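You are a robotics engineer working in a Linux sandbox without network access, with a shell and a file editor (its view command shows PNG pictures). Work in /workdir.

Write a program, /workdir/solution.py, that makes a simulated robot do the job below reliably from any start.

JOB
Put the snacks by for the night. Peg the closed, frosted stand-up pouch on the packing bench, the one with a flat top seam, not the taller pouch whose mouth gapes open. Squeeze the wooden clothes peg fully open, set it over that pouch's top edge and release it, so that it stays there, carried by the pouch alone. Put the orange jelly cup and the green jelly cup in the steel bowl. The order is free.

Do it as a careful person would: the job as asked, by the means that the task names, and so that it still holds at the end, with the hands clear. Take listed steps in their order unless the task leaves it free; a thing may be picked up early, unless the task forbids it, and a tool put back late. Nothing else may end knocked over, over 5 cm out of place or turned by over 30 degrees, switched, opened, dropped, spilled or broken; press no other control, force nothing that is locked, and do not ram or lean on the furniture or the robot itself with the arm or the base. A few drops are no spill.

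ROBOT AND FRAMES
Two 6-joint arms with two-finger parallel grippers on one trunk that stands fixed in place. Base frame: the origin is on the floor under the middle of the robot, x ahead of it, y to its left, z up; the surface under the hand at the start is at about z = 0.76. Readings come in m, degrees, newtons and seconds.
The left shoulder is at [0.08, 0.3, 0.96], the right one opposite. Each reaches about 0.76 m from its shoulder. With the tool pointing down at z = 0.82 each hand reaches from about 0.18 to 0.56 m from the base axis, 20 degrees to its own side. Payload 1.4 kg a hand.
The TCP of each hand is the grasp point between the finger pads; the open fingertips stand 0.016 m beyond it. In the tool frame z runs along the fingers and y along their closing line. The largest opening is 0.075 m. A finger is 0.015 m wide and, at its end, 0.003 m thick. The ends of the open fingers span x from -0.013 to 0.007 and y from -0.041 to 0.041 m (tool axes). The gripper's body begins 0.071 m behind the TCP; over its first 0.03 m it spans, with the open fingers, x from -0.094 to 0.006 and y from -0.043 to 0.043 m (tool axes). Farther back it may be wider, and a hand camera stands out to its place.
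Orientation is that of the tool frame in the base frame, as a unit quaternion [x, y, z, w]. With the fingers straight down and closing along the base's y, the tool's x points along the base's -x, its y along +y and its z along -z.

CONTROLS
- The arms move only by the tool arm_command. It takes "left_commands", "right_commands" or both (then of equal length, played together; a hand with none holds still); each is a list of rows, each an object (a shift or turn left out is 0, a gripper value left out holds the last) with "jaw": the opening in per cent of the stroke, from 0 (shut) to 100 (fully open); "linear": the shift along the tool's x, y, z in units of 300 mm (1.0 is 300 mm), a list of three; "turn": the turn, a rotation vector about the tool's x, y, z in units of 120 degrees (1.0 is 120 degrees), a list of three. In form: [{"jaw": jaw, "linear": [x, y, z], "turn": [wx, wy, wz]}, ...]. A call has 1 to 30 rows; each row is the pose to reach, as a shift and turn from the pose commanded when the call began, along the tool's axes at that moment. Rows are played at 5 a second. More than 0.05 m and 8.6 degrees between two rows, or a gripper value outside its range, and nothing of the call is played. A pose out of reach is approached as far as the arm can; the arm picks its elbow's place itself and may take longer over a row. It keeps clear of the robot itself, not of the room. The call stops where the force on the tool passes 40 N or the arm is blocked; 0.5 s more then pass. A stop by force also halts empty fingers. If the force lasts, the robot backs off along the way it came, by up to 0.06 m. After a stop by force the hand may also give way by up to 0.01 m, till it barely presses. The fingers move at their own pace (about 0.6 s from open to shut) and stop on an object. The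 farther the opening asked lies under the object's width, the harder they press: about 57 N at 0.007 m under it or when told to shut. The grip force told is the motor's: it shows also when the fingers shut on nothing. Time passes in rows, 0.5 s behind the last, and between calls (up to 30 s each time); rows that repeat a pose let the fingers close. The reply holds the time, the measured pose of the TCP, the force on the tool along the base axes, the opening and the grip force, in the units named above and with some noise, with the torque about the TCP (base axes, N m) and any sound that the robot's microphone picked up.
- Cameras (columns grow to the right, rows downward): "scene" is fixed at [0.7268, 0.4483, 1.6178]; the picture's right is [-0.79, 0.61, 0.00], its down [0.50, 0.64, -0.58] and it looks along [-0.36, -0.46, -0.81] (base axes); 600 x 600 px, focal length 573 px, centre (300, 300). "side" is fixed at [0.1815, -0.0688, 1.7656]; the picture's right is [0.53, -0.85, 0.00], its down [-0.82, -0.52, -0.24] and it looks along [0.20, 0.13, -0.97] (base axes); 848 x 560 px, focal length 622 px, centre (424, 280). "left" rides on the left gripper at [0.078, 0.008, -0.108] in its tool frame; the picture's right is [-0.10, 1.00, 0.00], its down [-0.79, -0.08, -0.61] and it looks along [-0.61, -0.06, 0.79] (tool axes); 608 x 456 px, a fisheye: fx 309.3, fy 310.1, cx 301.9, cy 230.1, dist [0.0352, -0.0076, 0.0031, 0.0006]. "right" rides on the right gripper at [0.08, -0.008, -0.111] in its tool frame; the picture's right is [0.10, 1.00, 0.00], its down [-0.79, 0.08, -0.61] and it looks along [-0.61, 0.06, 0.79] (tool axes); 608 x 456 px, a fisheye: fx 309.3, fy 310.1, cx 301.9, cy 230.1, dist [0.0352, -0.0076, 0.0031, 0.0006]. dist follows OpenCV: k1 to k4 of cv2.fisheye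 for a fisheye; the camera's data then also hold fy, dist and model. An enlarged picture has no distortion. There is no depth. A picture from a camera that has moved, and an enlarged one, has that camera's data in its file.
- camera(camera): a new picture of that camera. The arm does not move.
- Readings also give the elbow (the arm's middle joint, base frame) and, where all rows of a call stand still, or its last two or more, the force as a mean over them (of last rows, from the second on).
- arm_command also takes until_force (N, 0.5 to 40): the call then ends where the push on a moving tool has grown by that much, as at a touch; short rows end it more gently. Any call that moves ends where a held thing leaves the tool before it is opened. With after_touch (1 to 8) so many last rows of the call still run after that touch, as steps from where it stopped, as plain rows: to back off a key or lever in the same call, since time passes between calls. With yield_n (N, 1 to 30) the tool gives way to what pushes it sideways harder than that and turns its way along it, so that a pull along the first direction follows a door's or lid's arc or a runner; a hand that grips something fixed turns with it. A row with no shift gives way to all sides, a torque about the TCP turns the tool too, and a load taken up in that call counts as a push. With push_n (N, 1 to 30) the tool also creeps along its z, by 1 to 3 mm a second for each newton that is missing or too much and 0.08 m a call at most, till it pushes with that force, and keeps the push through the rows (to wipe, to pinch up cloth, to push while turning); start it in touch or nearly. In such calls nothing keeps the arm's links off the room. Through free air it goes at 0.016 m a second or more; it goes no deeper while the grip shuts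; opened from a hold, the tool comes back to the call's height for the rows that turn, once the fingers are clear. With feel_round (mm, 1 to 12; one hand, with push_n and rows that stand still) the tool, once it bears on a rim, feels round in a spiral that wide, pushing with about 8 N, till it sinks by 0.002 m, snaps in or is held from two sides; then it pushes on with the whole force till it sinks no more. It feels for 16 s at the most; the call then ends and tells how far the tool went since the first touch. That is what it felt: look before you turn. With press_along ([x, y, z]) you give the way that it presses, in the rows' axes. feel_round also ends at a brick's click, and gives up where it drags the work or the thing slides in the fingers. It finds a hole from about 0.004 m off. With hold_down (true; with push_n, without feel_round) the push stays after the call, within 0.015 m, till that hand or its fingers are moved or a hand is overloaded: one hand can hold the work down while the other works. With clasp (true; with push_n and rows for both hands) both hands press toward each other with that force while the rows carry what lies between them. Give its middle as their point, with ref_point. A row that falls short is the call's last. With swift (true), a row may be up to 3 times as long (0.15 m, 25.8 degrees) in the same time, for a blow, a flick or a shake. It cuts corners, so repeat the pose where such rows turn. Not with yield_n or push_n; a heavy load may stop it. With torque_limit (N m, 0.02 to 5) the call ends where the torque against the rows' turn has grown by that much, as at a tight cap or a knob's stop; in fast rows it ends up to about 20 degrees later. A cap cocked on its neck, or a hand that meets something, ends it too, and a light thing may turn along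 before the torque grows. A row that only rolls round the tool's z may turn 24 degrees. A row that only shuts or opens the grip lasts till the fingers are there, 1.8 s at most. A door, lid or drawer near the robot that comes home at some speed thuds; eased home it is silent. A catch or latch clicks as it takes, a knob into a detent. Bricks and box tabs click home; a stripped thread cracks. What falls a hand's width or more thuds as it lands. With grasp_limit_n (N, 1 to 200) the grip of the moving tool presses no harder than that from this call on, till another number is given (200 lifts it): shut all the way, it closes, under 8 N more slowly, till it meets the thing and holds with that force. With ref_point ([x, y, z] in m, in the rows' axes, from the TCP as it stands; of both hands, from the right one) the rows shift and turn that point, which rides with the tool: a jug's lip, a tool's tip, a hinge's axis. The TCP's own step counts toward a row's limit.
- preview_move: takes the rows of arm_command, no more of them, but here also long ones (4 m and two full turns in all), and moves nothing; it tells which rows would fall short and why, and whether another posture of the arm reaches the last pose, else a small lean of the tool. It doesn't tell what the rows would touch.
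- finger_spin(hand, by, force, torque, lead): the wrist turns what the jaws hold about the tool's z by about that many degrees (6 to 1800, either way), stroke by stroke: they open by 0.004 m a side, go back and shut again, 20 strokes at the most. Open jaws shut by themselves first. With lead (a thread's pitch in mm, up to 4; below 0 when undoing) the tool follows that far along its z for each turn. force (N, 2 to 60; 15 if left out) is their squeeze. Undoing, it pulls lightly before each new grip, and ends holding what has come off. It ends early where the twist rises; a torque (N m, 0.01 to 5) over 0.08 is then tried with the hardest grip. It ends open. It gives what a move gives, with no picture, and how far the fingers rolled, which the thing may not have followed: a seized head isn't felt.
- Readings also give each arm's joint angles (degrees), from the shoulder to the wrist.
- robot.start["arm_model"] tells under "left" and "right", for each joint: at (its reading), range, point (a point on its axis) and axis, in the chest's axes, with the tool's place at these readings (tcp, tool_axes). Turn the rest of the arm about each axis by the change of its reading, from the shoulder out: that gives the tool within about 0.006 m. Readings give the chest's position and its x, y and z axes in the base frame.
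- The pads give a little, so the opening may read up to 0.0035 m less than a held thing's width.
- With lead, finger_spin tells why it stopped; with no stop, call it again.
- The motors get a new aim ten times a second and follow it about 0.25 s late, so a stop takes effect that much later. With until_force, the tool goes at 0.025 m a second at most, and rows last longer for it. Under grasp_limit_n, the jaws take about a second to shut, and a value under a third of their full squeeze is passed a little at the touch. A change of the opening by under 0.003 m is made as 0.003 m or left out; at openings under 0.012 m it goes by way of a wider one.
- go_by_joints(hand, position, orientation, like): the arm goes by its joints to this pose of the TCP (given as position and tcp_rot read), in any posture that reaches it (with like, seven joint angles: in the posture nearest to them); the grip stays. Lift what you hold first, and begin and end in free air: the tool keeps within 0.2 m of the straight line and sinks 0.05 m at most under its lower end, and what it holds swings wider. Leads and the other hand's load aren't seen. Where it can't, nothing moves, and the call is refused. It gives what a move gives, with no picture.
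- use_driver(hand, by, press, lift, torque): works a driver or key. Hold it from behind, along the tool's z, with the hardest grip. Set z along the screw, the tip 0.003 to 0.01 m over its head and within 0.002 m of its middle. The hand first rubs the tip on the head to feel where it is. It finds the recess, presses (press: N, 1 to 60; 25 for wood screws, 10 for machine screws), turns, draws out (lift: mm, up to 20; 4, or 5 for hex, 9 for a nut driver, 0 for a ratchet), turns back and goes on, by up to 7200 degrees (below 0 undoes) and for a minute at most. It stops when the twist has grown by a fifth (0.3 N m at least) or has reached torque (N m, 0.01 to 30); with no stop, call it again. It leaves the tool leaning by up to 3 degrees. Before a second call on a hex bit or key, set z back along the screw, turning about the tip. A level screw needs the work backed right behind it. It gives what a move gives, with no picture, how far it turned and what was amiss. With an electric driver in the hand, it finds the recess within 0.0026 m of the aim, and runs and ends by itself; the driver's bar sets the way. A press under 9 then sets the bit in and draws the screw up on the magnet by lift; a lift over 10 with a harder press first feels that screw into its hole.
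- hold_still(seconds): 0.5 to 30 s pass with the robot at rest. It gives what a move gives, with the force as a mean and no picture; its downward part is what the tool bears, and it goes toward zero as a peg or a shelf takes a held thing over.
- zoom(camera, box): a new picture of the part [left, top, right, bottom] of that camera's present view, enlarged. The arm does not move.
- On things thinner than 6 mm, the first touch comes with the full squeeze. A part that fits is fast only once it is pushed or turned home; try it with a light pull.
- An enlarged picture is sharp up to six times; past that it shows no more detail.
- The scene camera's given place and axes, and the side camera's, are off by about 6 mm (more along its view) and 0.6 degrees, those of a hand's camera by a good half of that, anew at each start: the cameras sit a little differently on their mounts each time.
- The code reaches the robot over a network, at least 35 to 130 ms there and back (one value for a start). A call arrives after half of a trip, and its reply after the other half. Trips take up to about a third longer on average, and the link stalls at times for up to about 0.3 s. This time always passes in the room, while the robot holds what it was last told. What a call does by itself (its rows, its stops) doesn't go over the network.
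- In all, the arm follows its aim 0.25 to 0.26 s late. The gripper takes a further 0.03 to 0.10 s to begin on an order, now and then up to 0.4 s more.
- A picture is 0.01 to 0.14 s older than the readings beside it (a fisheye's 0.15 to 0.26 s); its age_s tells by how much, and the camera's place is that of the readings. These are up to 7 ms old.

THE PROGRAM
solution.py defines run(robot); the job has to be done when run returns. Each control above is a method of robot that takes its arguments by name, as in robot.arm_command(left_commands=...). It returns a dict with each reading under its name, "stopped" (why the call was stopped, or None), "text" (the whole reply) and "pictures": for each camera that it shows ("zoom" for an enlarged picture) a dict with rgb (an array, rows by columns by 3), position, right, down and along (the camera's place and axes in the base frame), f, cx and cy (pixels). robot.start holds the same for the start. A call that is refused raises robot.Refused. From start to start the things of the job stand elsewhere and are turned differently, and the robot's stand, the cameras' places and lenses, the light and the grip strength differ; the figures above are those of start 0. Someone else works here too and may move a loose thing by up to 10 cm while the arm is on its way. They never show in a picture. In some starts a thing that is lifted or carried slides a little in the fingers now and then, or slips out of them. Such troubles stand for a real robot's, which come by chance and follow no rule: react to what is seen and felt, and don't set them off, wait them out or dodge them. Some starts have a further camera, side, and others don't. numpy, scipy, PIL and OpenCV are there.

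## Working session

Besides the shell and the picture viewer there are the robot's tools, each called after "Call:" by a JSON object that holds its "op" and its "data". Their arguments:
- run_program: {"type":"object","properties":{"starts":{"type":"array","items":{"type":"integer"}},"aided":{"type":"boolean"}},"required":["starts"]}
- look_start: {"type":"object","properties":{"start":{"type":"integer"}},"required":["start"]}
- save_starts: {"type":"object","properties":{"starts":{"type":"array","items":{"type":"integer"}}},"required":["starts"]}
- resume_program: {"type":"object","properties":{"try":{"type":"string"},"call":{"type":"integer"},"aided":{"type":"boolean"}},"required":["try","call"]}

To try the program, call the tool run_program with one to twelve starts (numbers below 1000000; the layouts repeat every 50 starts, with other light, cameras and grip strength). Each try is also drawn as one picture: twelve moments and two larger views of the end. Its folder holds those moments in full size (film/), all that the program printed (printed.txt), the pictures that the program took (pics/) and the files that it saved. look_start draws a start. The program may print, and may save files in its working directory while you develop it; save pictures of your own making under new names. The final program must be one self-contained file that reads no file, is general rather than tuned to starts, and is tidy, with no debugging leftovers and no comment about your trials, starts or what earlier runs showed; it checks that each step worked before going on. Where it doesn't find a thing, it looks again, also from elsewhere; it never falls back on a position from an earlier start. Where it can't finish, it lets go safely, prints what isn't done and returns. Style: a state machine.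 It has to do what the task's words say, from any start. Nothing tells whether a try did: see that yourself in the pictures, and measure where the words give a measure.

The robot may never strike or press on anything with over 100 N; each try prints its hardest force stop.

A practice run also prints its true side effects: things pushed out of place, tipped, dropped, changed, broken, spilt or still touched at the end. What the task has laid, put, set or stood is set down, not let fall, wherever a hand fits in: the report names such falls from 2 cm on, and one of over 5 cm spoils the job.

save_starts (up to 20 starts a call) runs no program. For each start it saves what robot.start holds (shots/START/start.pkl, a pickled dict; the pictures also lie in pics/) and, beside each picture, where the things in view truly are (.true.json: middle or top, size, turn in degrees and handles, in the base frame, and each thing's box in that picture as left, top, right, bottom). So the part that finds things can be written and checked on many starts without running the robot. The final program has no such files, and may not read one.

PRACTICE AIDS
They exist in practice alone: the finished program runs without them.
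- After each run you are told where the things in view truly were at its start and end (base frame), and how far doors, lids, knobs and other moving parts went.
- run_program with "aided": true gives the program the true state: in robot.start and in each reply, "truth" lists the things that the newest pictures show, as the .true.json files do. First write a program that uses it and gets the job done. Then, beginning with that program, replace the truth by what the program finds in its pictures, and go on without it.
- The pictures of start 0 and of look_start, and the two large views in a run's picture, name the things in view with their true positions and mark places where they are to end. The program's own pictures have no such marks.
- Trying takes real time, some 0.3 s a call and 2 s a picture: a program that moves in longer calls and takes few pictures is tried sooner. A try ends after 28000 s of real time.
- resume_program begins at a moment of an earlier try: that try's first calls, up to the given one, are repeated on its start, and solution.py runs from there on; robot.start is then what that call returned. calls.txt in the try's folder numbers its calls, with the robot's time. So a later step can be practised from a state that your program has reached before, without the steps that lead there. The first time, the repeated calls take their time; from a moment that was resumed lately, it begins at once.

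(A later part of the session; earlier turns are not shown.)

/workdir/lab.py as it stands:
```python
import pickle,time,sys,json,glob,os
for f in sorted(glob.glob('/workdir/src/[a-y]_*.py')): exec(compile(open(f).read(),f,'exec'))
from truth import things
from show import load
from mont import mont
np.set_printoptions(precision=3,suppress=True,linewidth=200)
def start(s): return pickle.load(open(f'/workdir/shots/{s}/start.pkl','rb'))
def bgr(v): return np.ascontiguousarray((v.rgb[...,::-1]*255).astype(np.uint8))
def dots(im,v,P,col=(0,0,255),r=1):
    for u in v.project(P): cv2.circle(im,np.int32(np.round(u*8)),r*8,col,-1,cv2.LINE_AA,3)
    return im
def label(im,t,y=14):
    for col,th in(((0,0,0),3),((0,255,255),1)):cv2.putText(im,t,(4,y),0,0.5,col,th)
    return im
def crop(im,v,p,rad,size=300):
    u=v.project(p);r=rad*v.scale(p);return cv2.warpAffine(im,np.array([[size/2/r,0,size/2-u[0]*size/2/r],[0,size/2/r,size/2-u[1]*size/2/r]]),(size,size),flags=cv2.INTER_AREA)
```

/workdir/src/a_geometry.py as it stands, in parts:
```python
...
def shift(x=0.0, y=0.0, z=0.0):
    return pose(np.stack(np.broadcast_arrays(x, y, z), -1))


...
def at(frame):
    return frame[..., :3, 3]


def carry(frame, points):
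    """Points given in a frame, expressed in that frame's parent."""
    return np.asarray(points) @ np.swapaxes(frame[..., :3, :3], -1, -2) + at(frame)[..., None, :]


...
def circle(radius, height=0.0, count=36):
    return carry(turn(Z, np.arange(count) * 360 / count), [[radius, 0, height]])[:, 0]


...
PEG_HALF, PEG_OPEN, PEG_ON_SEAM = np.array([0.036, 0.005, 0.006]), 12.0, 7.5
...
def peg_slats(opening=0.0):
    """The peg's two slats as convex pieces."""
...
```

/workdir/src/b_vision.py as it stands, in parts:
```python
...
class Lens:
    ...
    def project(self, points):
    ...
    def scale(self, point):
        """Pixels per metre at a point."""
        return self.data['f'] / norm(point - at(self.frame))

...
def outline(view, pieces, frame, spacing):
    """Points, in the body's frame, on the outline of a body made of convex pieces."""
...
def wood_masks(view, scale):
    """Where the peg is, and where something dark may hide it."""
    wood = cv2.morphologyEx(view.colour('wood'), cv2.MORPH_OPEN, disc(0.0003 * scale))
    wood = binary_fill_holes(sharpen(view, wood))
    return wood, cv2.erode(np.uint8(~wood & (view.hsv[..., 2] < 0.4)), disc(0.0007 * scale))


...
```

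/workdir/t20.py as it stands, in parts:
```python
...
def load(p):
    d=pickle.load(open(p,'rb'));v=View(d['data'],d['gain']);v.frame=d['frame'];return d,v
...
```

```bash
cd /workdir; cat ed.py lg.sh; head -c 60000 runs/059_start4/log.txt | awk '/HAND_OVER/{f=1} f' | grep -v 'right pouch\|line right' | head -90 | cut -c1-230
```

```text
def sub(path, old, new, count=1):
    path = f'/workdir/src/{path}'
    s = open(path).read()
    assert old in s, (path, old[:70])
    open(path, 'w').write(s.replace(old, new, count))
def between(path, a, b, new):
    path = f'/workdir/src/{path}'
    s = open(path).read()
    i = s.index(a); j = s.index(b, i + 1)
    open(path, 'w').write(s[:i] + new + s[j:])
A, B, C, D, E, G = 'a_geometry.py', 'b_vision.py', 'c_arm.py', 'd_plan.py', 'e_job.py', 'z_debug.py'
#!/bin/sh
# lg.sh run from to [pattern to drop]
awk -v a=$2 -v b=$3 '{ if (match($0,/\[[0-9]+\]/)) n=substr($0,RSTART+1,RLENGTH-2)+0; if (n>=a && n<=b) print }' runs/$1/log.txt | grep -vE " side | scene |${4:-ZZZ}" | sed -E 's/ +/ /g; s/ttilt/tt/; s/ptilt/pt/' | cut -c1-${5:-170}
[30] t=32.2 HAND_OVER ['peg'] left
  [33] grip right (0.026,) -> 0.0263 F=0.0
  [35] #24 right peg q=0.85 at [388.9 -17.7 923.5] err [-4.1 -2.7  6.5] yaw -1.5 ttilt 32 intool [15.8 -0.3 85.2] up [-28.   -2.2  50. ]
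  [37] #25 right peg q=0.97 at [388.6 -17.6 921.2] err [-4.4 -2.6  4.2] yaw -0.5 ttilt 32 intool [13.8 -1.4 62.4] up [-28.   -4.4  49.8]
  [39] #26 right peg q=0.97 at [388.9 -19.  920.5] err [-4.1 -4.   3.5] yaw -0.5 ttilt 32 intool [ 9.9 -1.6 36.9] up [-27.9  -4.3  49.8]
  [41] #27 right peg q=0.98 at [389.8 -19.1 919.9] err [-3.2 -4.1  2.9] yaw -0.7 ttilt 32 intool [ 9.2 -1.9 26.1] up [-28.   -4.3  49.8]
  [43] #28 right peg q=0.99 at [389.5 -19.  919.3] err [-3.5 -4.   2.3] yaw -0.6 ttilt 32 intool [15.6 -1.9 24.9] up [-28.1  -4.2  49.7]
  [45] #29 right peg q=0.97 at [388.9 -19.4 918.9] err [-4.1 -4.4  1.9] yaw 0.5 ttilt 32 intool [11.3  0.8 25.6] up [-28.1  -3.7  49.8]
   SOUND ['heard: thud']
  [46] grip right (0,) -> 0.0062 F=51.0
  [47] grip left (0.03,) -> 0.03 F=0.1
  [48] line left left [ 4.7 -0.8 -1.5 -0.   1.  -0.5] F=[2.2, -2.3, -0.2] w=0.03
  [49] #30 right peg q=0.99 at [387.1 -12.9 914. ] err [-2.9 -1.9  3. ] yaw 2.9 ttilt 38 intool [15.8 -0.3 33.8] up [-28.8  -4.4  49.3]
[50] t=63.5 CHOOSE ['peg'] right
  [51] #31 side bowl q=1.00 at [ 699.1 -284.3  855. ] err [-2.9 -6.3  5. ] yaw 25.8 ttilt 0
  [52] #32 side pouch q=1.00 at [533.9  33.4 871.4] err [-3.1 -7.6  6.9] yaw 0.7 ttilt 0
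  [53] #33 side green q=1.00 at [ 505.1 -246.8  761.3] err [-1.9 -5.8  1.3] yaw -6.2 ttilt 0
  [54] #34 side orange q=0.95 at [413.3  81.7 760.4] err [-2.7 -5.3  0.4] yaw 106.5 ttilt 0
[54] t=63.5 HOVER ['peg'] right
  [56] #35 right peg q=0.69 at [490.6  -7.3 998.5] err [-0.4  2.7 -9.5] yaw 118.5 ttilt 97 intool [18.2  0.9 36.3] up [-57.3  -0.7   0.3]
  [57] #37 right peg q=0.68 at [490.6  -7.3 998.5] err [-0.4  2.7 -9.5] yaw 110.6 ttilt 97 intool [18.3  0.9 36.3] up [-57.3  -0.6   0.2]
  [57] see_mouth [62.3  1.1 46.4] tip 1.6 lean -0.7 skew -3.1 w=0.0059 | pivot est [62.7  0.  46.4] true [68.5  1.  48. ] jaw 12.0 ptilt 0
  [59] #38 right peg q=0.88 at [505.7  -0.9 973.1] err [ 0.7  1.1 -7.9] yaw -163.5 ttilt 96 intool [18.   0.5 36. ] up [-57.3  -0.    1.6]
  [60] #40 right peg q=0.78 at [505.7  -0.9 973. ] err [ 0.7  1.1 -8. ] yaw -164.7 ttilt 96 intool [18.1  0.5 36.1] up [-57.3  -0.    1.5]
  [60] see_mouth [46.5  3.9 18.6] tip 0.5 lean -0.2 skew -0.0 w=0.0059 | pivot est [46.6  3.6 18.6] true [52.2  4.2 22. ] jaw 12.0 ptilt 0
  [63] #41 right peg q=0.93 at [508.5   0.8 966.2] err [-0.5  2.8 -6.8] yaw -149.0 ttilt 96 intool [18.1  0.9 36.1] up [-57.3   0.5   2.2]
  [64] #43 right peg q=0.93 at [508.5   0.8 966.1] err [-0.5  2.8 -6.9] yaw -145.6 ttilt 96 intool [18.1  0.8 36.1] up [-57.3   0.6   2.3]
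  [64] see_mouth [43.6  6.6 10.6] tip -0.1 lean 0.2 skew -0.3 w=0.0059 | pivot est [43.4  6.7 10.6] true [50.   7.7 14. ] jaw 12.0 ptilt 0
[64] t=76.2 FEEL_EDGE ['peg'] right
  [65] #45 right peg q=0.93 at [508.4   0.8 965.9] err [-0.6  2.8 -7.1] yaw -160.3 ttilt 96 intool [18.4  0.9 36.2] up [-57.3   0.    2.2]
  [65] see_mouth [43.6  6.7 10.6] tip -0.2 lean 0.3 skew -0.3 w=0.0059 | pivot est [43.4  6.8 10.6] true [50.   7.7 14. ] jaw 12.0 ptilt 0
  [67] #47 right peg q=0.79 at [507.5   4.  964.1] err [ 0.5  1.  -7.9] yaw 178.3 ttilt 96 intool [18.4  0.7 36.3] up [-57.3  -0.6   2.2]
  [67] see_mouth [41.9  1.4 10.2] tip -0.1 lean 0.2 skew 0.1 w=0.0059 | pivot est [41.8  1.4 10.2] true [47.3  2.  13. ] jaw 12.0 ptilt 0
  [67] dab [-0.7  6.6] -> [  1.4  10.2 928.5] edge 0.0
  [69] #49 right peg q=0.93 at [510.3   1.2 962.7] err [ 0.3  0.2 -7.3] yaw -155.8 ttilt 96 intool [18.   0.5 35.8] up [-57.3   0.4   1.8]
  [69] see_mouth [41.2  4.9  7.3] tip 0.0 lean -0.1 skew -0.4 w=0.0059 | pivot est [41.3  4.8  7.3] true [47.2  6.3 11. ] jaw 12.0 ptilt 0
  [69] dab [2.3 1.5] -> [  4.9   7.3 926.4] edge 0.0
  [71] #51 right peg q=0.94 at [509.8   1.3 959.9] err [ 0.8  1.3 -9.1] yaw -91.7 ttilt 96 intool [19.6  0.7 37.1] up [-57.2   2.    2.1]
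  [71] see_mouth [41.   4.9  6.1] tip 0.0 lean -0.2 skew -0.5 w=0.0059 | pivot est [41.2  4.9  6.1] true [48.6  6.3 10. ] jaw 12.0 ptilt 0
  [71] dab [0.6 1.5] -> [  4.9   6.1 925.6] edge 0.0
  [73] #53 right peg q=0.92 at [510.1   0.8 960. ] err [ 1.1  1.8 -9. ] yaw -82.3 ttilt 96 intool [19.7  0.8 37.1] up [-57.2   2.8   2. ]
  [73] see_mouth [40.6  5.6  5.7] tip 0.2 lean -0.5 skew -0.4 w=0.0059 | pivot est [40.9  5.5  5.7] true [49.3  7.  10. ] jaw 12.0 ptilt 0
  [73] dab [0.5 1.5] -> [  5.6   5.7 925.8] edge 0.0
  [75] #55 right peg q=0.92 at [510.6   0.1 959. ] err [ 0.6  2.1 -9. ] yaw -95.3 ttilt 96 intool [19.7  0.8 37.1] up [-57.2   1.9   2.2]
  [75] see_mouth [41.5  6.5  5.8] tip 0.1 lean -0.3 skew -0.4 w=0.0059 | pivot est [41.7  6.4  5.8] true [49.3  8.4  9. ] jaw 12.0 ptilt 0
  [75] dab [0.2 1.5] -> [  6.5   5.8 924.9] edge 0.0
  [77] #57 right peg q=0.93 at [510.3   0.9 955.7] err [ 1.3  1.9 -9.3] yaw -99.0 ttilt 96 intool [19.7  0.7 37.2] up [-57.2   1.7   2.3]
  [77] see_mouth [41.1  5.3  2.8] tip -0.1 lean -0.4 skew -0.5 w=0.0059 | pivot est [41.3  5.3  2.8] true [48.6  6.3  6. ] jaw 12.0 ptilt 0
  [77] dab [-0.2  1.5] -> [  5.3   2.8 921.7] edge 0.0
  [79] #59 right peg q=0.92 at [509.8   0.9 954. ] err [ 1.8  0.9 -9. ] yaw -100.5 ttilt 95 intool [19.9  0.6 37.5] up [-57.2   1.6   2.3]
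feel_edge: the peg has slid in the fingers
[79] t=122.5 RECOVER ['peg'] right
[81] t=129.7 CHOOSE ['peg'] right
  [82] #60 side bowl q=1.00 at [ 697.8 -280.3  854. ] err [-4.2 -2.3  4. ] yaw 25.7 ttilt 0
  [83] #61 side pouch q=1.00 at [532.3  37.2 871.7] err [-4.7 -3.8  7.2] yaw 0.7 ttilt 0
  [84] #62 side green q=1.00 at [ 503.4 -242.9  760.3] err [-3.6 -1.9  0.3] yaw -5.8 ttilt 0
  [85] #63 side orange q=0.95 at [411.7  85.6 760.3] err [-4.3 -1.4  0.3] yaw 106.9 ttilt 0
[85] t=129.7 HOVER ['peg'] right
  [87] #64 right peg q=0.73 at [489.   -8.9 998. ] err [ 3.   6.1 -9. ] yaw -39.4 ttilt 98 intool [19.3  0.7 37.1] up [-57.3   1.4   0.2]
  [88] #66 right peg q=0.78 at [488.8  -9.1 997. ] err [  2.8   5.9 -10. ] yaw -21.2 ttilt 98 intool [20.2  0.6 37.7] up [-57.2   2.5  -0.4]
  [88] see_mouth [66.6  1.3 46.2] tip 1.9 lean 1.7 skew -2.1 w=0.0059 | pivot est [65.5  0.1 46.2] true [75.6  1.2 47. ] jaw 12.0 ptilt 0
  [90] #67 right peg q=0.84 at [506.7   0.4 972.6] err [ 3.7  4.4 -8.4] yaw -52.0 ttilt 96 intool [19.7  0.7 37.1] up [-57.2   3.    1.5]
  [91] #69 right peg q=0.82 at [506.7   0.3 972.5] err [ 3.7  4.3 -8.5] yaw -47.0 ttilt 96 intool [19.8  0.6 37.1] up [-57.2   3.7   1.4]
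  [91] see_mouth [46.9  4.1 18.8] tip 0.5 lean 3.0 skew -0.1 w=0.0059 | pivot est [45.1  3.8 18.7] true [55.7  5.  21. ] jaw 12.0 ptilt 0
  [93] #70 right peg q=0.78 at [509.3   0.4 963.9] err [  3.3   3.4 -10.1] yaw -47.3 ttilt 96 intool [21.8  0.8 38.4] up [-57.    5.3   1.6]
  [94] #72 right peg q=0.85 at [508.9  -0.1 963.8] err [  2.9   2.9 -10.2] yaw -41.8 ttilt 96 intool [22.4  0.7 38. ] up [-56.8   7.7   1.3]
  [94] see_mouth [45.9  5.6  9.1] tip 0.3 lean 5.3 skew -0.5 w=0.0059 | pivot est [42.6  5.4  9. ] true [52.8  6.4 15. ] jaw 12.0 ptilt 0
[95] t=143.4 FEEL_EDGE ['peg'] right
  [96] #74 right peg q=0.91 at [508.   -1.7 969.3] err [ 3.   4.3 -7.7] yaw -128.4 ttilt 96 intool [20.5  0.6 37.2] up [-57.3   0.4   2. ]
  [96] see_mouth [45.3  5.7 13.8] tip -0.3 lean -0.1 skew -0.1 w=0.0059 | pivot est [45.3  5.9 13.8] true [55.6  7.8 17. ] jaw 12.0 ptilt 0
  [98] #76 right peg q=0.86 at [507.1  -2.5 960.1] err [ 3.1  3.5 -9.9] yaw -134.5 ttilt 96 intool [22.7  0.8 38.4] up [-57.3   0.2   2.1]
  [98] see_mouth [45.9  5.5  7.7] tip -0.5 lean -0.1 skew 0.0 w=0.0059 | pivot est [45.9  5.8  7.7] true [56.4  7.2 11. ] jaw 12.0 ptilt 0
  [98] dab [0.3 9.8] -> [  5.5   7.7 924.7] edge 0.0
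  [100] #78 right peg q=0.89 at [507.2  -3.2 961.4] err [ 3.2  4.8 -8.6] yaw -133.1 ttilt 96 intool [21.4  0.4 37.6] up [-57.3   0.3   2. ]
  [100] see_mouth [46.8  6.   8. ] tip -0.5 lean -0.2 skew -0.2 w=0.0059 | pivot est [46.9  6.3  8. ] true [57.   7.9 11. ] jaw 12.0 ptilt 0
  [100] dab [0.2 1.5] -> [  6.    8.  924.7] edge 0.0
  [102] #80 right peg q=0.88 at [508.   -2.5 960.5] err [ 3.   4.5 -9.5] yaw -138.5 ttilt 96 intool [21.9  0.5 37.9] up [-57.3   0.2   1.9]
  [102] see_mouth [45.2  5.9  7.6] tip -0.3 lean -0.6 skew -0.2 w=0.0059 | pivot est [45.6  6.1  7.6] true [56.3  8.6 11. ] jaw 12.0 ptilt 0
  [102] dab [-0.   1.5] -> [  5.9   7.6 924.3] edge 0.0
  [104] #82 right peg q=0.85 at [507.5  -2.1 957.8] err [  3.5   3.9 -10.2] yaw -122.3 ttilt 96 intool [22.5  0.2 38.2] up [-57.3   0.8   1.9]
  [104] see_mouth [45.7  4.7  5.7] tip -0.5 lean -0.4 skew -0.0 w=0.0059 | pivot est [46.   5.   5.7] true [56.4  7.2  8. ] jaw 12.0 ptilt 0
  [104] dab [0.1 0. ] -> [  4.7   5.7 922.4] edge 0.0
  [106] #84 right peg q=0.91 at [507.2  -3.5 957.3] err [ 3.2  3.5 -9.7] yaw -111.4 ttilt 96 intool [22.   0.3 37.8] up [-57.3   1.2   1.9]
  [106] see_mouth [45.9  5.9  4.5] tip -0.5 lean -0.5 skew -0.1 w=0.0059 | pivot est [46.2  6.3  4.5] true [57.   7.9  7. ] jaw 12.0 ptilt 0
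  [106] dab [0.6 1.5] -> [  5.9   4.5 921.2] edge 0.0
  [108] #86 right peg q=0.90 at [508.   -2.5 958.3] err [ 3.   3.5 -9.7] yaw -117.6 ttilt 96 intool [22.2  0.1 37.9] up [-57.3   1.    1.9]
  [108] see_mouth [45.6  5.6  6.4] tip -0.6 lean -0.5 skew -0.1 w=0.0059 | pivot est [45.9  6.   6.4] true [55.6  7.8  9. ] jaw 12.0 ptilt 0
  [108] dab [0.  1.5] -> [  5.6   6.4 922.4] edge 0.0
  [110] #88 right peg q=0.89 at [508.   -3.8 954.6] err [ 3.   4.2 -9.4] yaw -121.4 ttilt 96 intool [22.4  0.1 38.1] up [-57.3   0.8   1.7]
  [110] see_mouth [46.   7.   2.2] tip -0.5 lean -0.6 skew -0.0 w=0.0059 | pivot est [46.4  7.3  2.2] true [57.   9.3  5. ] jaw 12.0 ptilt 0
```

```bash
cd /workdir; du -sh runs | tail -1; df -h /workdir | tail -1; du -sh runs/059_start4
```

```text
8.8G	runs
/dev/vda        252G   11G   71G  13% /
5.6G	runs/059_start4
```

```bash
cd /workdir/runs/059_start4; ls | wc -l; ls pics | wc -l; python3 - <<'E'
import os,re
for f in os.listdir('.'):
    m=re.match(r'fit(\d+)',f)
    if m and int(m.group(1))>330: os.remove(f)
for f in os.listdir('pics'):
    m=re.match(r'(\d+)',f)
    if m and int(m.group(1))>330: os.remove('pics/'+f)
E
head -n 3000 log.txt > l2 && mv l2 log.txt; du -sh .; cd ..; for r in 05[3-9]*; do echo "== $r"; awk '/HAND_OVER/{f=1} /HOVER|RECOVER/{f=0} f' $r/log.txt | grep -B2 -A5 'grip [a-z]* (0,) ' | grep 'intool\|(0,)' | sed -E 's/ +/ /g; s/at \[.*intool/intool/' | cut -c1-110 | head -9; done
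```

```text
5942
9572
324M	.
== 053_start0
 [170] #97 left peg q=0.96 intool [ 9.8 0.4 27.6] up [-52.8 12. -18.9]
 [171] grip left (0,) -> 0.0077 F=57.1
 [175] #98 left peg q=0.94 intool [ 8.7 0.5 29.6] up [-52.9 13. -17.8]
 [341] #231 left peg q=0.99 intool [10.2 0.8 26.8] up [-42.1 -9.3 37.8]
 [342] grip left (0,) -> 0.011 F=56.8
 [346] #232 left peg q=0.99 intool [10.5 -0.5 27.2] up [-42. -9.6 37.8]
== 053_start14
 [201] #129 left peg q=0.89 intool [13.1 -0.9 22.3] up [-34.6 7.2 -45.1]
 [202] grip left (0,) -> 0.009 F=53.6
 [206] #130 left peg q=0.93 intool [13.6 0.2 24.1] up [-34.7 8.3 -44.8]
== 053_start2
 [300] #129 left peg q=0.92 intool [ 9.1 1.1 26.8] up [-36.8 8.6 -43. ]
 [301] grip left (0,) -> 0.0081 F=55.3
 [305] #130 left peg q=0.98 intool [ 7.8 0.4 32. ] up [-38.2 7.7 -42. ]
== 053_start5
 [154] #95 left peg q=0.93 intool [ 9.9 0.7 24.9] up [-37.4 7.6 -42.8]
 [155] grip left (0,) -> 0.0094 F=54.0
 [159] #96 left peg q=0.94 intool [ 8.7 0.1 29.1] up [-38.4 8.8 -41.6]
== 054_start0
== 055_start0
== 056_start3
== 057_start0
== 058_start0
== 059_start0
 [49] #27 left peg q=0.83 intool [ 9.4 1.4 26.9] up [-44.2 6.3 -36. ]
 [50] grip left (0,) -> 0.0085 F=57.1
 [53] #28 left peg q=0.92 intool [10.1 -2.6 29.5] up [-42.6 10.3 -36.9]
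== 059_start16
 [83] #60 left peg q=0.94 intool [12.3 -0.1 26. ] up [-28.3 33.7 36.7]
 [84] grip left (0,) -> 0.0079 F=53.1
 [87] #61 left peg q=0.95 intool [16. -0.2 25.2] up [-33.7 29.7 35.6]
== 059_start4
 [45] #29 right peg q=0.97 intool [11.3 0.8 25.6] up [-28.1 -3.7 49.8]
 [46] grip right (0,) -> 0.0062 F=51.0
 [49] #30 right peg q=0.99 intool [15.8 -0.3 33.8] up [-28.8 -4.4 49.3]
```

```bash
cd /workdir; cat mont.py | head -20; python3 mont.py v/m.png 3 420 runs/059_start4/fit029*.jpg runs/059_start4/fit030*.jpg runs/059_start4/fit045*.jpg runs/059_start4/fit059*.jpg runs/059_start16/fit060*.jpg runs/059_start16/fit061*.jpg; grep choose_taker runs/059_start*/log.txt | head
```

```text
import sys,cv2,numpy as np
def mont(ims,cols,out,w=None):
    if w: ims=[cv2.resize(i,(w,int(i.shape[0]*w/i.shape[1])),interpolation=cv2.INTER_AREA) for i in ims]
    H=max(i.shape[0] for i in ims);W=max(i.shape[1] for i in ims)
    rows=(len(ims)+cols-1)//cols
    M=np.zeros((H*rows,W*cols,3),np.uint8)
    for k,i in enumerate(ims):
        r,c=divmod(k,cols);M[r*H:r*H+i.shape[0],c*W:c*W+i.shape[1]]=i
    cv2.imwrite(out,M)
if __name__=='__main__':
    out=sys.argv[1];cols=int(sys.argv[2]);w=int(sys.argv[3])
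    ims=[]
    for f in sys.argv[4:]:
        i=cv2.imread(f)
        if w: i=cv2.resize(i,(w,int(i.shape[0]*w/i.shape[1])),interpolation=cv2.INTER_AREA if w<i.shape[1] else cv2.INTER_CUBIC)
        cv2.putText(i,'/'.join(f.replace('/pics','').split('/')[-2:])[-34:],(4,14),0,0.45,(0,0,0),3);cv2.putText(i,'/'.join(f.replace('/pics','').split('/')[-2:])[-34:],(4,14),0,0.45,(0,255,255),1)
        ims.append(i)
    mont(ims,cols,out)
runs/059_start0/log.txt:  [9] choose_taker left 30
runs/059_start0/log.txt:  [72] choose_taker left 30
runs/059_start0/log.txt:  [110] choose_taker left 30
runs/059_start0/log.txt:  [146] choose_taker left 30
runs/059_start0/log.txt:  [165] choose_taker left 30
runs/059_start0/log.txt:  [186] choose_taker left 30
runs/059_start0/log.txt:  [207] choose_taker left 30
runs/059_start0/log.txt:  [222] choose_taker left 30
runs/059_start0/log.txt:  [243] choose_taker left 30
runs/059_start0/log.txt:  [264] choose_taker left 30
```

View /workdir/v/m.png

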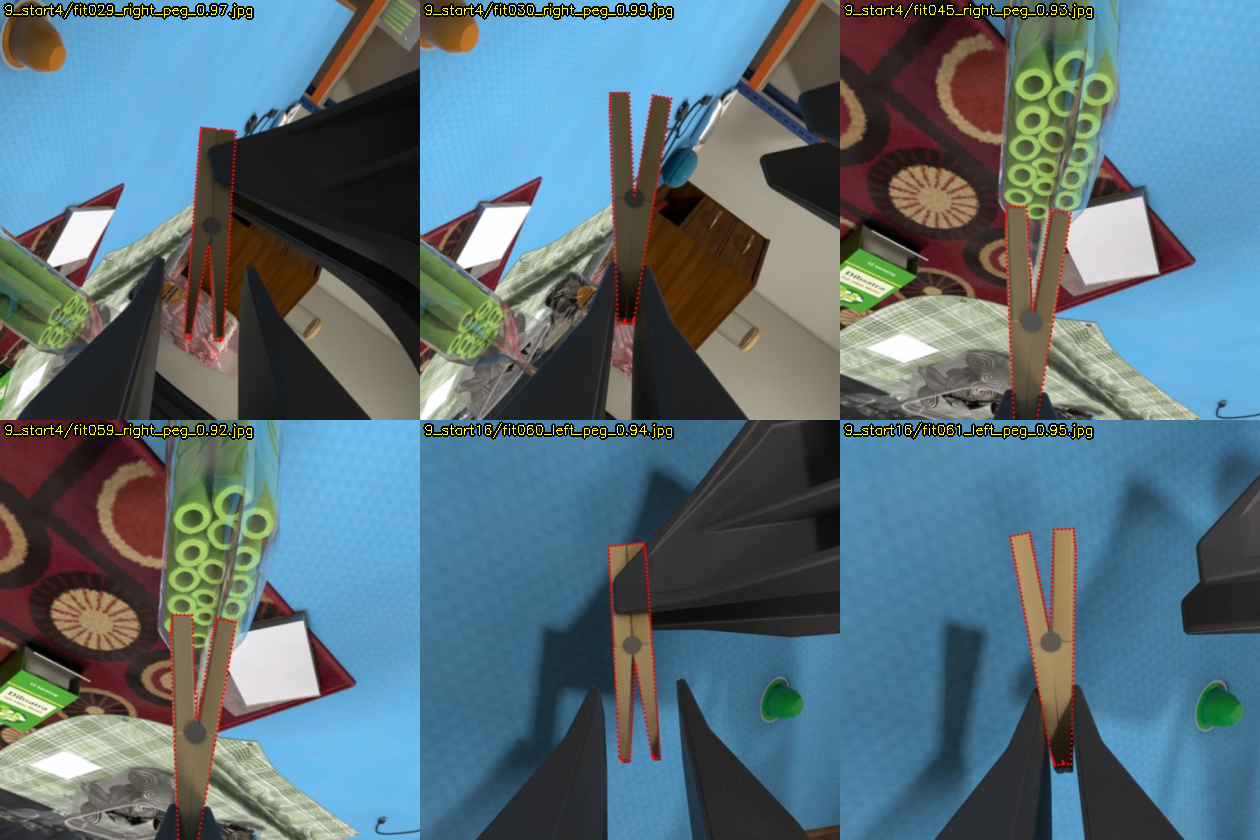

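```bash
cd /workdir; cat t20.py | head -20; cat > t30.py <<'E'
import pickle,sys,glob,numpy as np
np.set_printoptions(precision=1,suppress=True)
run,a,b=sys.argv[1],int(sys.argv[2]),int(sys.argv[3])
for k in range(a,b):
    try: d=pickle.load(open(f'runs/{run}/fit{k:03d}.pkl','rb'))
    except Exception: continue
    if d['f']!='fit_peg' or d['tool'] is None: continue
    T=np.linalg.inv(d['tool'])
    print(k,'cam in tool',(T@d['frame'])[:3,3]*1000,'world d',(d['frame'][:3,3]-d['tool'][:3,3]-d['tool'][:3,:3]@np.array([.08,-.008,-.111]))*1000,'peg',(T@d['out'][0])[:3,3]*1000, 'peg-cam',((T@d['out'][0])[:3,3]-(T@d['frame'])[:3,3])*1000,d['data'].get('age_s'))
E
python3 t30.py 059_start4 35 112
```

```text
from lab import *
import pickle,sys
def load(p):
    d=pickle.load(open(p,'rb'));v=View(d['data'],d['gain']);v.frame=d['frame'];return d,v
if __name__=='__main__':
  ims=[]
  for p in sys.argv[1:]:
    d,v=load(p);g=d['a'][0]
    w,h=wood_masks(v,v.scale(at(g)))
    im=(v.rgb[...,::-1]*255).astype(np.uint8).copy()
    c=cv2.findContours(np.uint8(w),cv2.RETR_LIST,cv2.CHAIN_APPROX_NONE)[0];cv2.drawContours(im,c,-1,(0,255,0),1)
    for u in v.project(carry(g,outline(v,peg_slats(),g,.002))):cv2.circle(im,np.int32(u),1,(0,0,255),-1)
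    ims.append(cv2.resize(im,(600,600)))
    for s in (-.12,-.06,0,.06,.12):
        o,q=fit_peg(v,pose(s*(at(g)-at(v.frame)))@g,*d['a'][1:]);print(s,round(q,2),at(o)*1000)
  cv2.imwrite('v/m.png',np.hstack(ims))
35 cam in tool [  75.7   -5.9 -105.3] world d [ 3.7  6.4 -1.1] peg [18.2  0.9 36.3] peg-cam [-57.5   6.8 141.7] 0.203
37 cam in tool [  75.7   -5.9 -105.3] world d [ 3.7  6.4 -1.1] peg [18.3  0.9 36.3] peg-cam [-57.4   6.8 141.6] 0.223
38 cam in tool [  75.3   -6.6 -104.9] world d [ 4.2  6.4 -1.4] peg [18.   0.5 36. ] peg-cam [-57.3   7.1 141. ] 0.219
40 cam in tool [  75.3   -6.6 -104.9] world d [ 4.2  6.4 -1.4] peg [18.1  0.5 36.1] peg-cam [-57.2   7.1 141. ] 0.2
41 cam in tool [  75.5   -6.1 -104.9] world d [ 3.8  6.7 -1.5] peg [18.1  0.9 36.1] peg-cam [-57.4   7.  140.9] 0.206
43 cam in tool [  75.5   -6.1 -104.9] world d [ 3.8  6.7 -1.5] peg [18.1  0.8 36.1] peg-cam [-57.4   6.9 141. ] 0.197
45 cam in tool [  75.5   -6.  -105. ] world d [ 3.7  6.7 -1.4] peg [18.4  0.9 36.2] peg-cam [-57.2   6.9 141.2] 0.204
47 cam in tool [  75.4   -6.4 -105.1] world d [ 3.9  6.5 -1.2] peg [18.4  0.7 36.3] peg-cam [-57.    7.  141.4] 0.205
49 cam in tool [  75.5   -6.5 -105.3] world d [ 3.9  6.2 -1.1] peg [18.   0.5 35.8] peg-cam [-57.6   7.  141.1] 0.202
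51 cam in tool [  75.4   -6.5 -105.2] world d [ 4.   6.3 -1.1] peg [19.6  0.7 37.1] peg-cam [-55.8   7.2 142.3] 0.215
53 cam in tool [  75.7   -6.4 -105.2] world d [ 3.8  6.2 -1.3] peg [19.7  0.8 37.1] peg-cam [-55.9   7.2 142.3] 0.219
55 cam in tool [  75.3   -6.1 -105.2] world d [ 3.8  6.7 -1. ] peg [19.7  0.8 37.1] peg-cam [-55.6   6.9 142.3] 0.216
57 cam in tool [  75.3   -6.2 -105. ] world d [ 3.9  6.7 -1.2] peg [19.7  0.7 37.2] peg-cam [-55.6   6.8 142.2] 0.207
59 cam in tool [  75.4   -6.4 -105. ] world d [ 4.   6.5 -1.3] peg [19.9  0.6 37.5] peg-cam [-55.5   7.  142.4] 0.213
64 cam in tool [  75.4   -6.4 -105.1] world d [ 4.2  6.3 -1.3] peg [19.3  0.7 37.1] peg-cam [-56.    7.1 142.2] 0.211
66 cam in tool [  75.3   -6.5 -105. ] world d [ 4.3  6.3 -1.3] peg [20.2  0.6 37.7] peg-cam [-55.1   7.  142.7] 0.218
67 cam in tool [  75.6   -6.2 -105.3] world d [ 3.6  6.4 -1.1] peg [19.7  0.7 37.1] peg-cam [-56.    6.9 142.4] 0.207
69 cam in tool [  75.6   -6.2 -105.3] world d [ 3.6  6.4 -1.1] peg [19.8  0.6 37.1] peg-cam [-55.8   6.9 142.4] 0.204
70 cam in tool [  75.4   -6.2 -105.3] world d [ 3.7  6.5 -0.6] peg [21.8  0.8 38.4] peg-cam [-53.6   7.  143.7] 0.207
72 cam in tool [  75.4   -6.2 -105.3] world d [ 3.7  6.5 -0.6] peg [22.4  0.7 38. ] peg-cam [-53.1   7.  143.3] 0.227
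74 cam in tool [  75.7   -6.3 -105.1] world d [ 3.7  6.5 -0.2] peg [20.5  0.6 37.2] peg-cam [-55.2   6.9 142.3] 0.223
76 cam in tool [  75.7   -6.1 -105.3] world d [ 3.5  6.6 -0. ] peg [22.7  0.8 38.4] peg-cam [-53.    6.9 143.7] 0.203
78 cam in tool [  75.5   -6.4 -105.4] world d [3.7 6.3 0.2] peg [21.4  0.4 37.6] peg-cam [-54.1   6.8 143. ] 0.217
80 cam in tool [  75.6   -6.2 -105.3] world d [3.6 6.5 0.1] peg [21.9  0.5 37.9] peg-cam [-53.7   6.7 143.2] 0.224
82 cam in tool [  75.7   -6.5 -105.3] world d [3.7 6.3 0. ] peg [22.5  0.2 38.2] peg-cam [-53.2   6.6 143.6] 0.217
84 cam in tool [  75.5   -6.3 -105.5] world d [3.6 6.3 0.3] peg [22.   0.3 37.8] peg-cam [-53.5   6.7 143.3] 0.207
86 cam in tool [  75.4   -6.7 -105.4] world d [4.  6.2 0.3] peg [22.2  0.1 37.9] peg-cam [-53.2   6.8 143.4] 0.221
88 cam in tool [  75.8   -6.5 -105.4] world d [3.6 6.1 0. ] peg [22.4  0.1 38.1] peg-cam [-53.4   6.6 143.5] 0.204
90 cam in tool [  75.8   -6.2 -105.4] world d [3.5 6.4 0.1] peg [22.7  0.3 38.3] peg-cam [-53.1   6.5 143.7] 0.211
92 cam in tool [  75.7   -5.8 -105.4] world d [3.2 6.7 0.2] peg [22.3  0.5 37.9] peg-cam [-53.4   6.3 143.3] 0.218
94 cam in tool [  75.6   -6.4 -105.3] world d [3.7 6.4 0.1] peg [22.4  0.5 38.1] peg-cam [-53.2   6.8 143.4] 0.212
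96 cam in tool [  75.4   -6.3 -105.4] world d [3.7 6.5 0.4] peg [22.   0.9 37.8] peg-cam [-53.3   7.1 143.1] 0.202
98 cam in tool [  75.2   -6.1 -105.4] world d [3.6 6.6 0.6] peg [21.8  0.6 37.5] peg-cam [-53.4   6.8 143. ] 0.199
100 cam in tool [  75.7   -6.3 -105.4] world d [3.5 6.3 0.2] peg [21.8  0.3 37.8] peg-cam [-53.9   6.5 143.3] 0.205
105 cam in tool [  75.3   -6.6 -105.6] world d [4.  6.1 0.4] peg [23.   0.7 38.5] peg-cam [-52.3   7.3 144.1] 0.216
107 cam in tool [  75.4   -6.6 -105.6] world d [4.  6.  0.4] peg [22.8  0.5 37.7] peg-cam [-52.6   7.2 143.3] 0.209
108 cam in tool [  75.7   -6.3 -105.6] world d [3.5 6.1 0.5] peg [22.6  0.7 37.5] peg-cam [-53.1   7.  143.2] 0.222
110 cam in tool [  75.6   -6.5 -105.7] world d [3.6 6.  0.6] peg [22.5  0.4 36.9] peg-cam [-53.2   6.9 142.6] 0.209
111 cam in tool [  75.6   -6.  -105.5] world d [3.2 6.4 1. ] peg [22.5  0.6 36.9] peg-cam [-53.1   6.6 142.4] 0.202
```

```bash
cd /workdir; cat > t31.py <<'E'
from t20 import *
ims=[]
for p in sys.argv[1:]:
    d,v=load(p);g=d['out'][0]
    w,h=wood_masks(v,v.scale(at(g)))
    im=(v.rgb[...,::-1]*255).astype(np.uint8).copy()
    c=cv2.findContours(np.uint8(w),cv2.RETR_LIST,cv2.CHAIN_APPROX_NONE)[0];cv2.drawContours(im,c,-1,(255,255,0),1)
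    for u in v.project(carry(g,outline(v,peg_slats(PEG_OPEN),g,.002))):cv2.circle(im,np.int32(u),1,(0,0,255),-1)
    # common crop in tool-fixed geometry
    c=v.project(at(d['tool']@shift(0.018,0,0.036)));s=v.scale(at(g))
    M=np.array([[1,0,-c[0]],[0,1,-c[1]]],float)*(9000/s);M[:,2]+=[150,330]
    ims.append(cv2.warpAffine(im,M,(300,720),flags=cv2.INTER_CUBIC))
cv2.imwrite('v/m.png',np.hstack(ims))
E
python3 t31.py runs/059_start4/fit{045,049,051,059,088}.pkl
```

```text
(no output)
```

View /workdir/v/m.png

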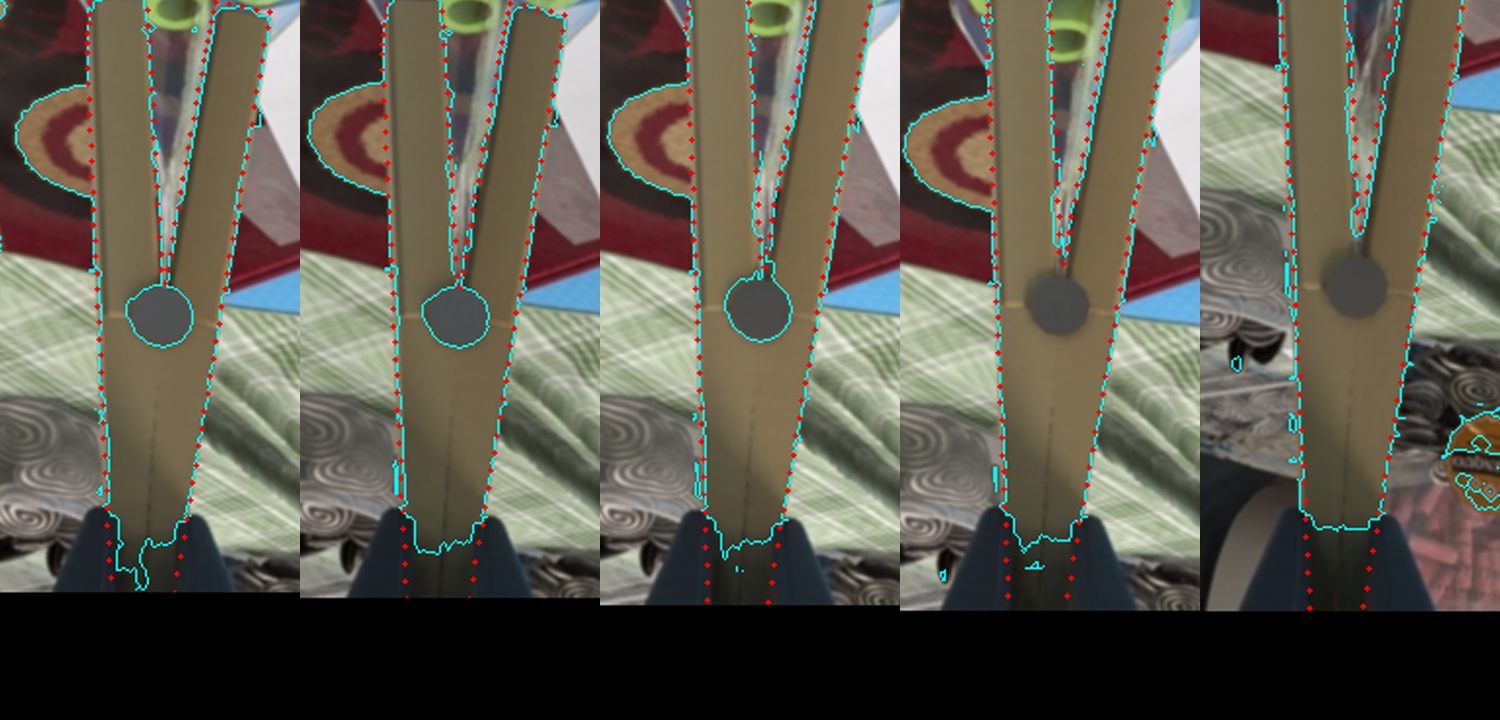

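```bash
cd /workdir; ./lg.sh 059_start0 48 72 'line' 190 | head -30; ls runs/059_start0/fit03*; python3 t31.py runs/059_start0/fit0{28,33}.pkl
```

```text
 [49] #27 left peg q=0.83 at [ 372.9 -189.7 913.4] err [ 4.9 -10.7 0.4] yaw 4.9 tt 58 intool [ 9.4 1.4 26.9] up [-44.2 6.3 -36. ]
 SOUND ['heard: thud']
 [50] grip left (0,) -> 0.0085 F=57.1
 [51] grip right (0.03,) -> 0.0302 F=0.1
 [53] #28 left peg q=0.92 at [ 371.3 -191.5 910.8] err [ 4.3 -13.5 -1.2] yaw -0.7 tt 60 intool [10.1 -2.6 29.5] up [-42.6 10.3 -36.9]
[54] t=80.1 CHOOSE ['peg'] left
[58] t=80.1 HOVER ['peg'] left
 [60] #33 left peg q=0.41 at [449.6 99.7 998.8] err [13.6 -1.3 -8.2] yaw 84.5 tt 95 intool [10.3 -2.1 29.3] up [-57.3 2. 1.1]
hover: the peg does not sit well in the hand
[60] t=86.0 RECOVER ['peg'] left
 [60] onto_bench left -6.54
 [65] grip left (0.028,) -> 0.0278 F=0.0
[67] t=108.0 CHOOSE ['peg'] left
[72] t=108.0 INSPECT ['peg'] left
 [72] choose_taker left 30
 [72] vantage left -2.28
 [72] vantage right -2.52
runs/059_start0/fit033.pkl
runs/059_start0/fit033_left_peg_0.41.jpg
```

View /workdir/v/m.png

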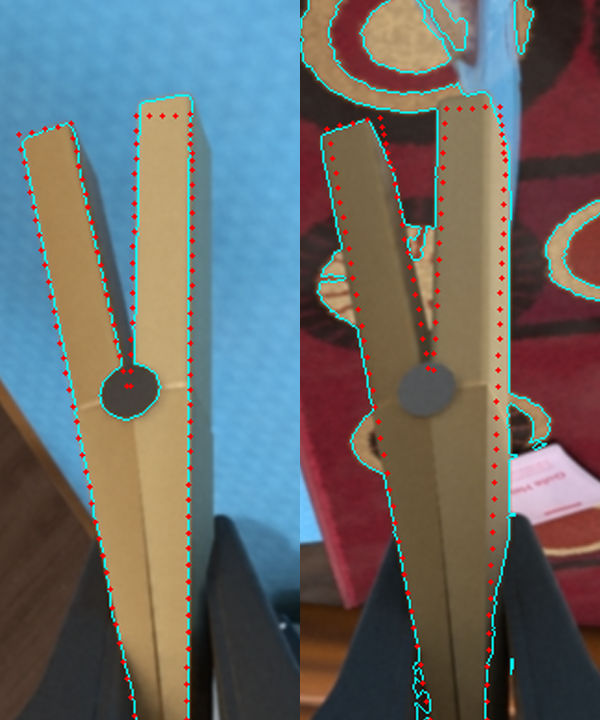

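```bash
cd /workdir; ./lg.sh 053_start0 300 352 'line' 170 | grep -v '#.*pouch' | head -50; ls runs/053_start0/fit23[12]*jpg
```

```text
[300] t=369.2 CHOOSE ['peg'] left
[303] t=369.2 INSPECT ['peg'] left
 [303] choose_taker left 30
 [303] vantage left -0.40
 [303] vantage right -0.58
 [311] #217 left peg q=0.82 at [424.6 -28.4 763.7] err [-1.4 -4.4 -4.3] yaw -3.0 tt 90 intool [ -9.9 -75.4 190.1] up [-2.6 0.2 57.2]
 fork -0.069
 fork 0.069
 fork 0.708
 fork -0.708
[312] t=374.3 TAKE ['peg'] left
 [314] grip right (0.028,) -> 0.027 F=0.1
 [316] #218 right peg q=0.97 at [425.8 -25.6 765. ] err [-0.2 -1.6 -3. ] yaw 1.0 tt 90 intool [14.6 1.6 65.1] up [-8.2 56.7 -1.2]
 [316] #219 right peg q=0.97 at [425.9 -25.5 764.9] err [-0.1 -1.5 -3.1] yaw 1.0 tt 90 intool [14.6 1.6 65.2] up [-8.2 56.7 -1.2]
 [318] #220 right peg q=0.98 at [426.1 -25.3 765.4] err [ 0.1 -1.3 -2.6] yaw 1.1 tt 90 intool [19.9 -1.5 58.1] up [-8.1 56.7 -1.7]
 [318] #221 right peg q=0.98 at [426.2 -25.3 765.3] err [ 0.2 -1.3 -2.7] yaw 1.1 tt 90 intool [19.8 -1.5 58.3] up [-8. 56.7 -1.7]
 [322] #222 right peg q=0.98 at [429.1 -25. 762.7] err [ 3.1 -1. -5.3] yaw 0.5 tt 90 intool [16.8 -0.9 31.4] up [-5.2 57. 1.2]
 [322] #223 right peg q=0.98 at [429.1 -25. 762.6] err [ 3.1 -1. -5.4] yaw 0.5 tt 90 intool [16.8 -0.9 31.5] up [-5.2 57.1 1.2]
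 [324] #224 right peg q=0.97 at [428.7 -24.9 762.6] err [ 2.7 -0.9 -5.4] yaw 0.6 tt 90 intool [25.2 0.7 14.8] up [-3.2 57.2 2. ]
 [324] #225 right peg q=0.97 at [429.4 -24.2 761.9] err [ 3.4 -0.2 -6.1] yaw 0.5 tt 90 intool [24.3 0.7 15.6] up [-3.7 57.1 2.4]
 [326] #226 right peg q=0.98 at [428.5 -24.8 762.8] err [ 2.5 -0.8 -5.2] yaw 0.7 tt 90 intool [24.4 0. 12.6] up [-3.5 57.2 1.7]
 [326] #227 right peg q=0.98 at [428.5 -24.8 762.8] err [ 2.5 -0.8 -5.2] yaw 0.7 tt 90 intool [24.4 0. 12.6] up [-3.5 57.2 1.7]
 [328] grip right (0, 200) -> 0.011 F=56.8
[329] t=403.0 HAND_OVER ['peg'] right
 [332] grip left (0.026,) -> 0.0275 F=0.1
 [334] #228 left peg q=0.99 at [407.4 -59.8 929.1] err [ 2.4 -2.8 2.1] yaw -3.6 tt 48 intool [-10.9 -2. 74.5] up [-42. -9.4 37.8]
 [336] #229 left peg q=0.99 at [407.4 -60.1 928.8] err [ 2.4 -3.1 1.8] yaw -4.1 tt 48 intool [10.3 -0.3 61.9] up [-42. -9.5 37.8]
 [339] #230 left peg q=0.98 at [408.7 -59.3 928.7] err [ 3.7 -2.3 1.7] yaw -3.9 tt 48 intool [11.6 0.9 38.3] up [-42. -9.6 37.8]
 [341] #231 left peg q=0.99 at [409.7 -58.9 928.4] err [ 4.7 -1.9 1.4] yaw -3.4 tt 49 intool [10.2 0.8 26.8] up [-42.1 -9.3 37.8]
 [342] grip left (0,) -> 0.011 F=56.8
 SOUND ['heard: thud']
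 [343] grip right (0.03,) -> 0.03 F=0.0
 [344] grip left (0, 28) -> 0.008 F=30.4
 [346] #232 left peg q=0.99 at [410.1 -60. 927.8] err [ 4.1 -3. 0.8] yaw -2.0 tt 54 intool [10.5 -0.5 27.2] up [-42. -9.6 37.8]
[347] t=437.4 CHOOSE ['peg'] left
[349] t=437.4 HOVER ['peg'] left
 [352] #235 left peg q=0.86 at [ 511.9 166. 1008.1] err [ 2.9 5. -4.9] yaw -31.8 tt 96 intool [10.6 -0. 27.3] up [-57.3 0.5 -0.6]
runs/053_start0/fit231_left_peg_0.99.jpg
runs/053_start0/fit232_left_peg_0.99.jpg
```

```bash
cd /workdir; grep -v '^  \|^   ' runs/053_start0/log.txt | cut -c1-120 | sed -n 18,60p; ./lg.sh 053_start0 352 400 'line' 170 | grep -v '#.*pouch' | head -20;  for r in 054_start0 055_start0 056_start3 057_start0 058_start0; do echo == $r; cat runs/$r/printed.txt | head -3 | cut -c1-200; done; ls -lt e*.py t*.py | head -8
```

```text
[123] t=151.8 TAKE ['peg'] right
take: no hand can get at the peg
[123] t=151.8 RECOVER ['peg'] right
[124] t=160.0 CHOOSE ['peg'] right
[127] t=160.0 INSPECT ['peg'] right
[138] t=166.0 TAKE ['peg'] right
[151] t=190.6 HAND_OVER ['peg'] right
[176] t=236.8 CHOOSE ['peg'] left
[178] t=236.8 HOVER ['peg'] left
[189] t=249.1 FEEL_EDGE ['peg'] left
[212] t=267.6 STRADDLE ['peg'] left
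[281] t=327.6 LET_GO ['peg'] left
let_go: the seam is not between the peg's jaws
[285] t=333.0 RECOVER ['peg'] left
[287] t=338.5 CHOOSE ['peg'] left
[289] t=338.5 HOVER ['peg'] left
hover: the pouch is not where it was
[292] t=342.6 RECOVER ['peg'] left
[300] t=369.2 CHOOSE ['peg'] left
[303] t=369.2 INSPECT ['peg'] left
[312] t=374.3 TAKE ['peg'] left
[329] t=403.0 HAND_OVER ['peg'] right
[347] t=437.4 CHOOSE ['peg'] left
[349] t=437.4 HOVER ['peg'] left
hover: the pouch is not where it was
[353] t=446.2 RECOVER ['peg'] left
[354] t=449.7 CHOOSE ['peg'] left
[356] t=449.7 HOVER ['peg'] left
hover: the pouch is not where it was
[359] t=453.9 RECOVER ['peg'] left
[360] t=457.5 CHOOSE ['peg'] left
[362] t=457.5 HOVER ['peg'] left
hover: the pouch is not where it was
[365] t=461.5 RECOVER ['peg'] left
[373] t=487.7 CHOOSE ['peg'] left
[376] t=487.7 INSPECT ['peg'] left
[383] t=492.6 TAKE ['peg'] left
[399] t=518.8 RELAY ['peg'] right
[408] t=535.4 CHOOSE ['peg'] right
[411] t=535.4 INSPECT ['peg'] right
[418] t=540.7 TAKE ['peg'] left
[433] t=566.2 HAND_OVER ['peg'] right
hand_over: the peg is not to be seen in the hand
 [352] #235 left peg q=0.86 at [ 511.9 166. 1008.1] err [ 2.9 5. -4.9] yaw -31.8 tt 96 intool [10.6 -0. 27.3] up [-57.3 0.5 -0.6]
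hover: the pouch is not where it was
[353] t=446.2 RECOVER ['peg'] left
[354] t=449.7 CHOOSE ['peg'] left
[356] t=449.7 HOVER ['peg'] left
 [358] #239 left peg q=0.76 at [ 511.3 169.4 1003.6] err [ 2.3 2.4 -4.4] yaw 168.5 tt 95 intool [11.2 0.1 28.4] up [-57.3 -0.2 0.7]
hover: the pouch is not where it was
[359] t=453.9 RECOVER ['peg'] left
[360] t=457.5 CHOOSE ['peg'] left
[362] t=457.5 HOVER ['peg'] left
 [364] #243 left peg q=0.76 at [ 510.6 169.9 1004.5] err [ 1.6 1.9 -4.5] yaw -88.1 tt 96 intool [11.2 0. 28.4] up [-57.3 0.3 0.1]
hover: the pouch is not where it was
[365] t=461.5 RECOVER ['peg'] left
 [365] onto_bench left -5.30
 [370] grip left (0.028,) -> 0.0278 F=0.0
[373] t=487.7 CHOOSE ['peg'] left
[376] t=487.7 INSPECT ['peg'] left
 [376] choose_taker left 30
 [376] vantage left -0.49
 [376] vantage right -0.61
== 054_start0
== 055_start0
== 056_start3
== 057_start0
== 058_start0
-rw-r--r-- 1 agent agent  688 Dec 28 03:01 t31.py
-rw-r--r-- 1 agent agent  604 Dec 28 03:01 t30.py
-rw-r--r-- 1 agent agent  936 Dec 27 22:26 t29.py
-rw-r--r-- 1 agent agent  335 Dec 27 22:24 t28.py
-rw-r--r-- 1 agent agent  812 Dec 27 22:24 t27.py
-rw-r--r-- 1 agent agent  590 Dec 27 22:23 t26.py
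-rw-r--r-- 1 agent agent 2189 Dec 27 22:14 e18.py
-rw-r--r-- 1 agent agent 1681 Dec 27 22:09 e17.py
```

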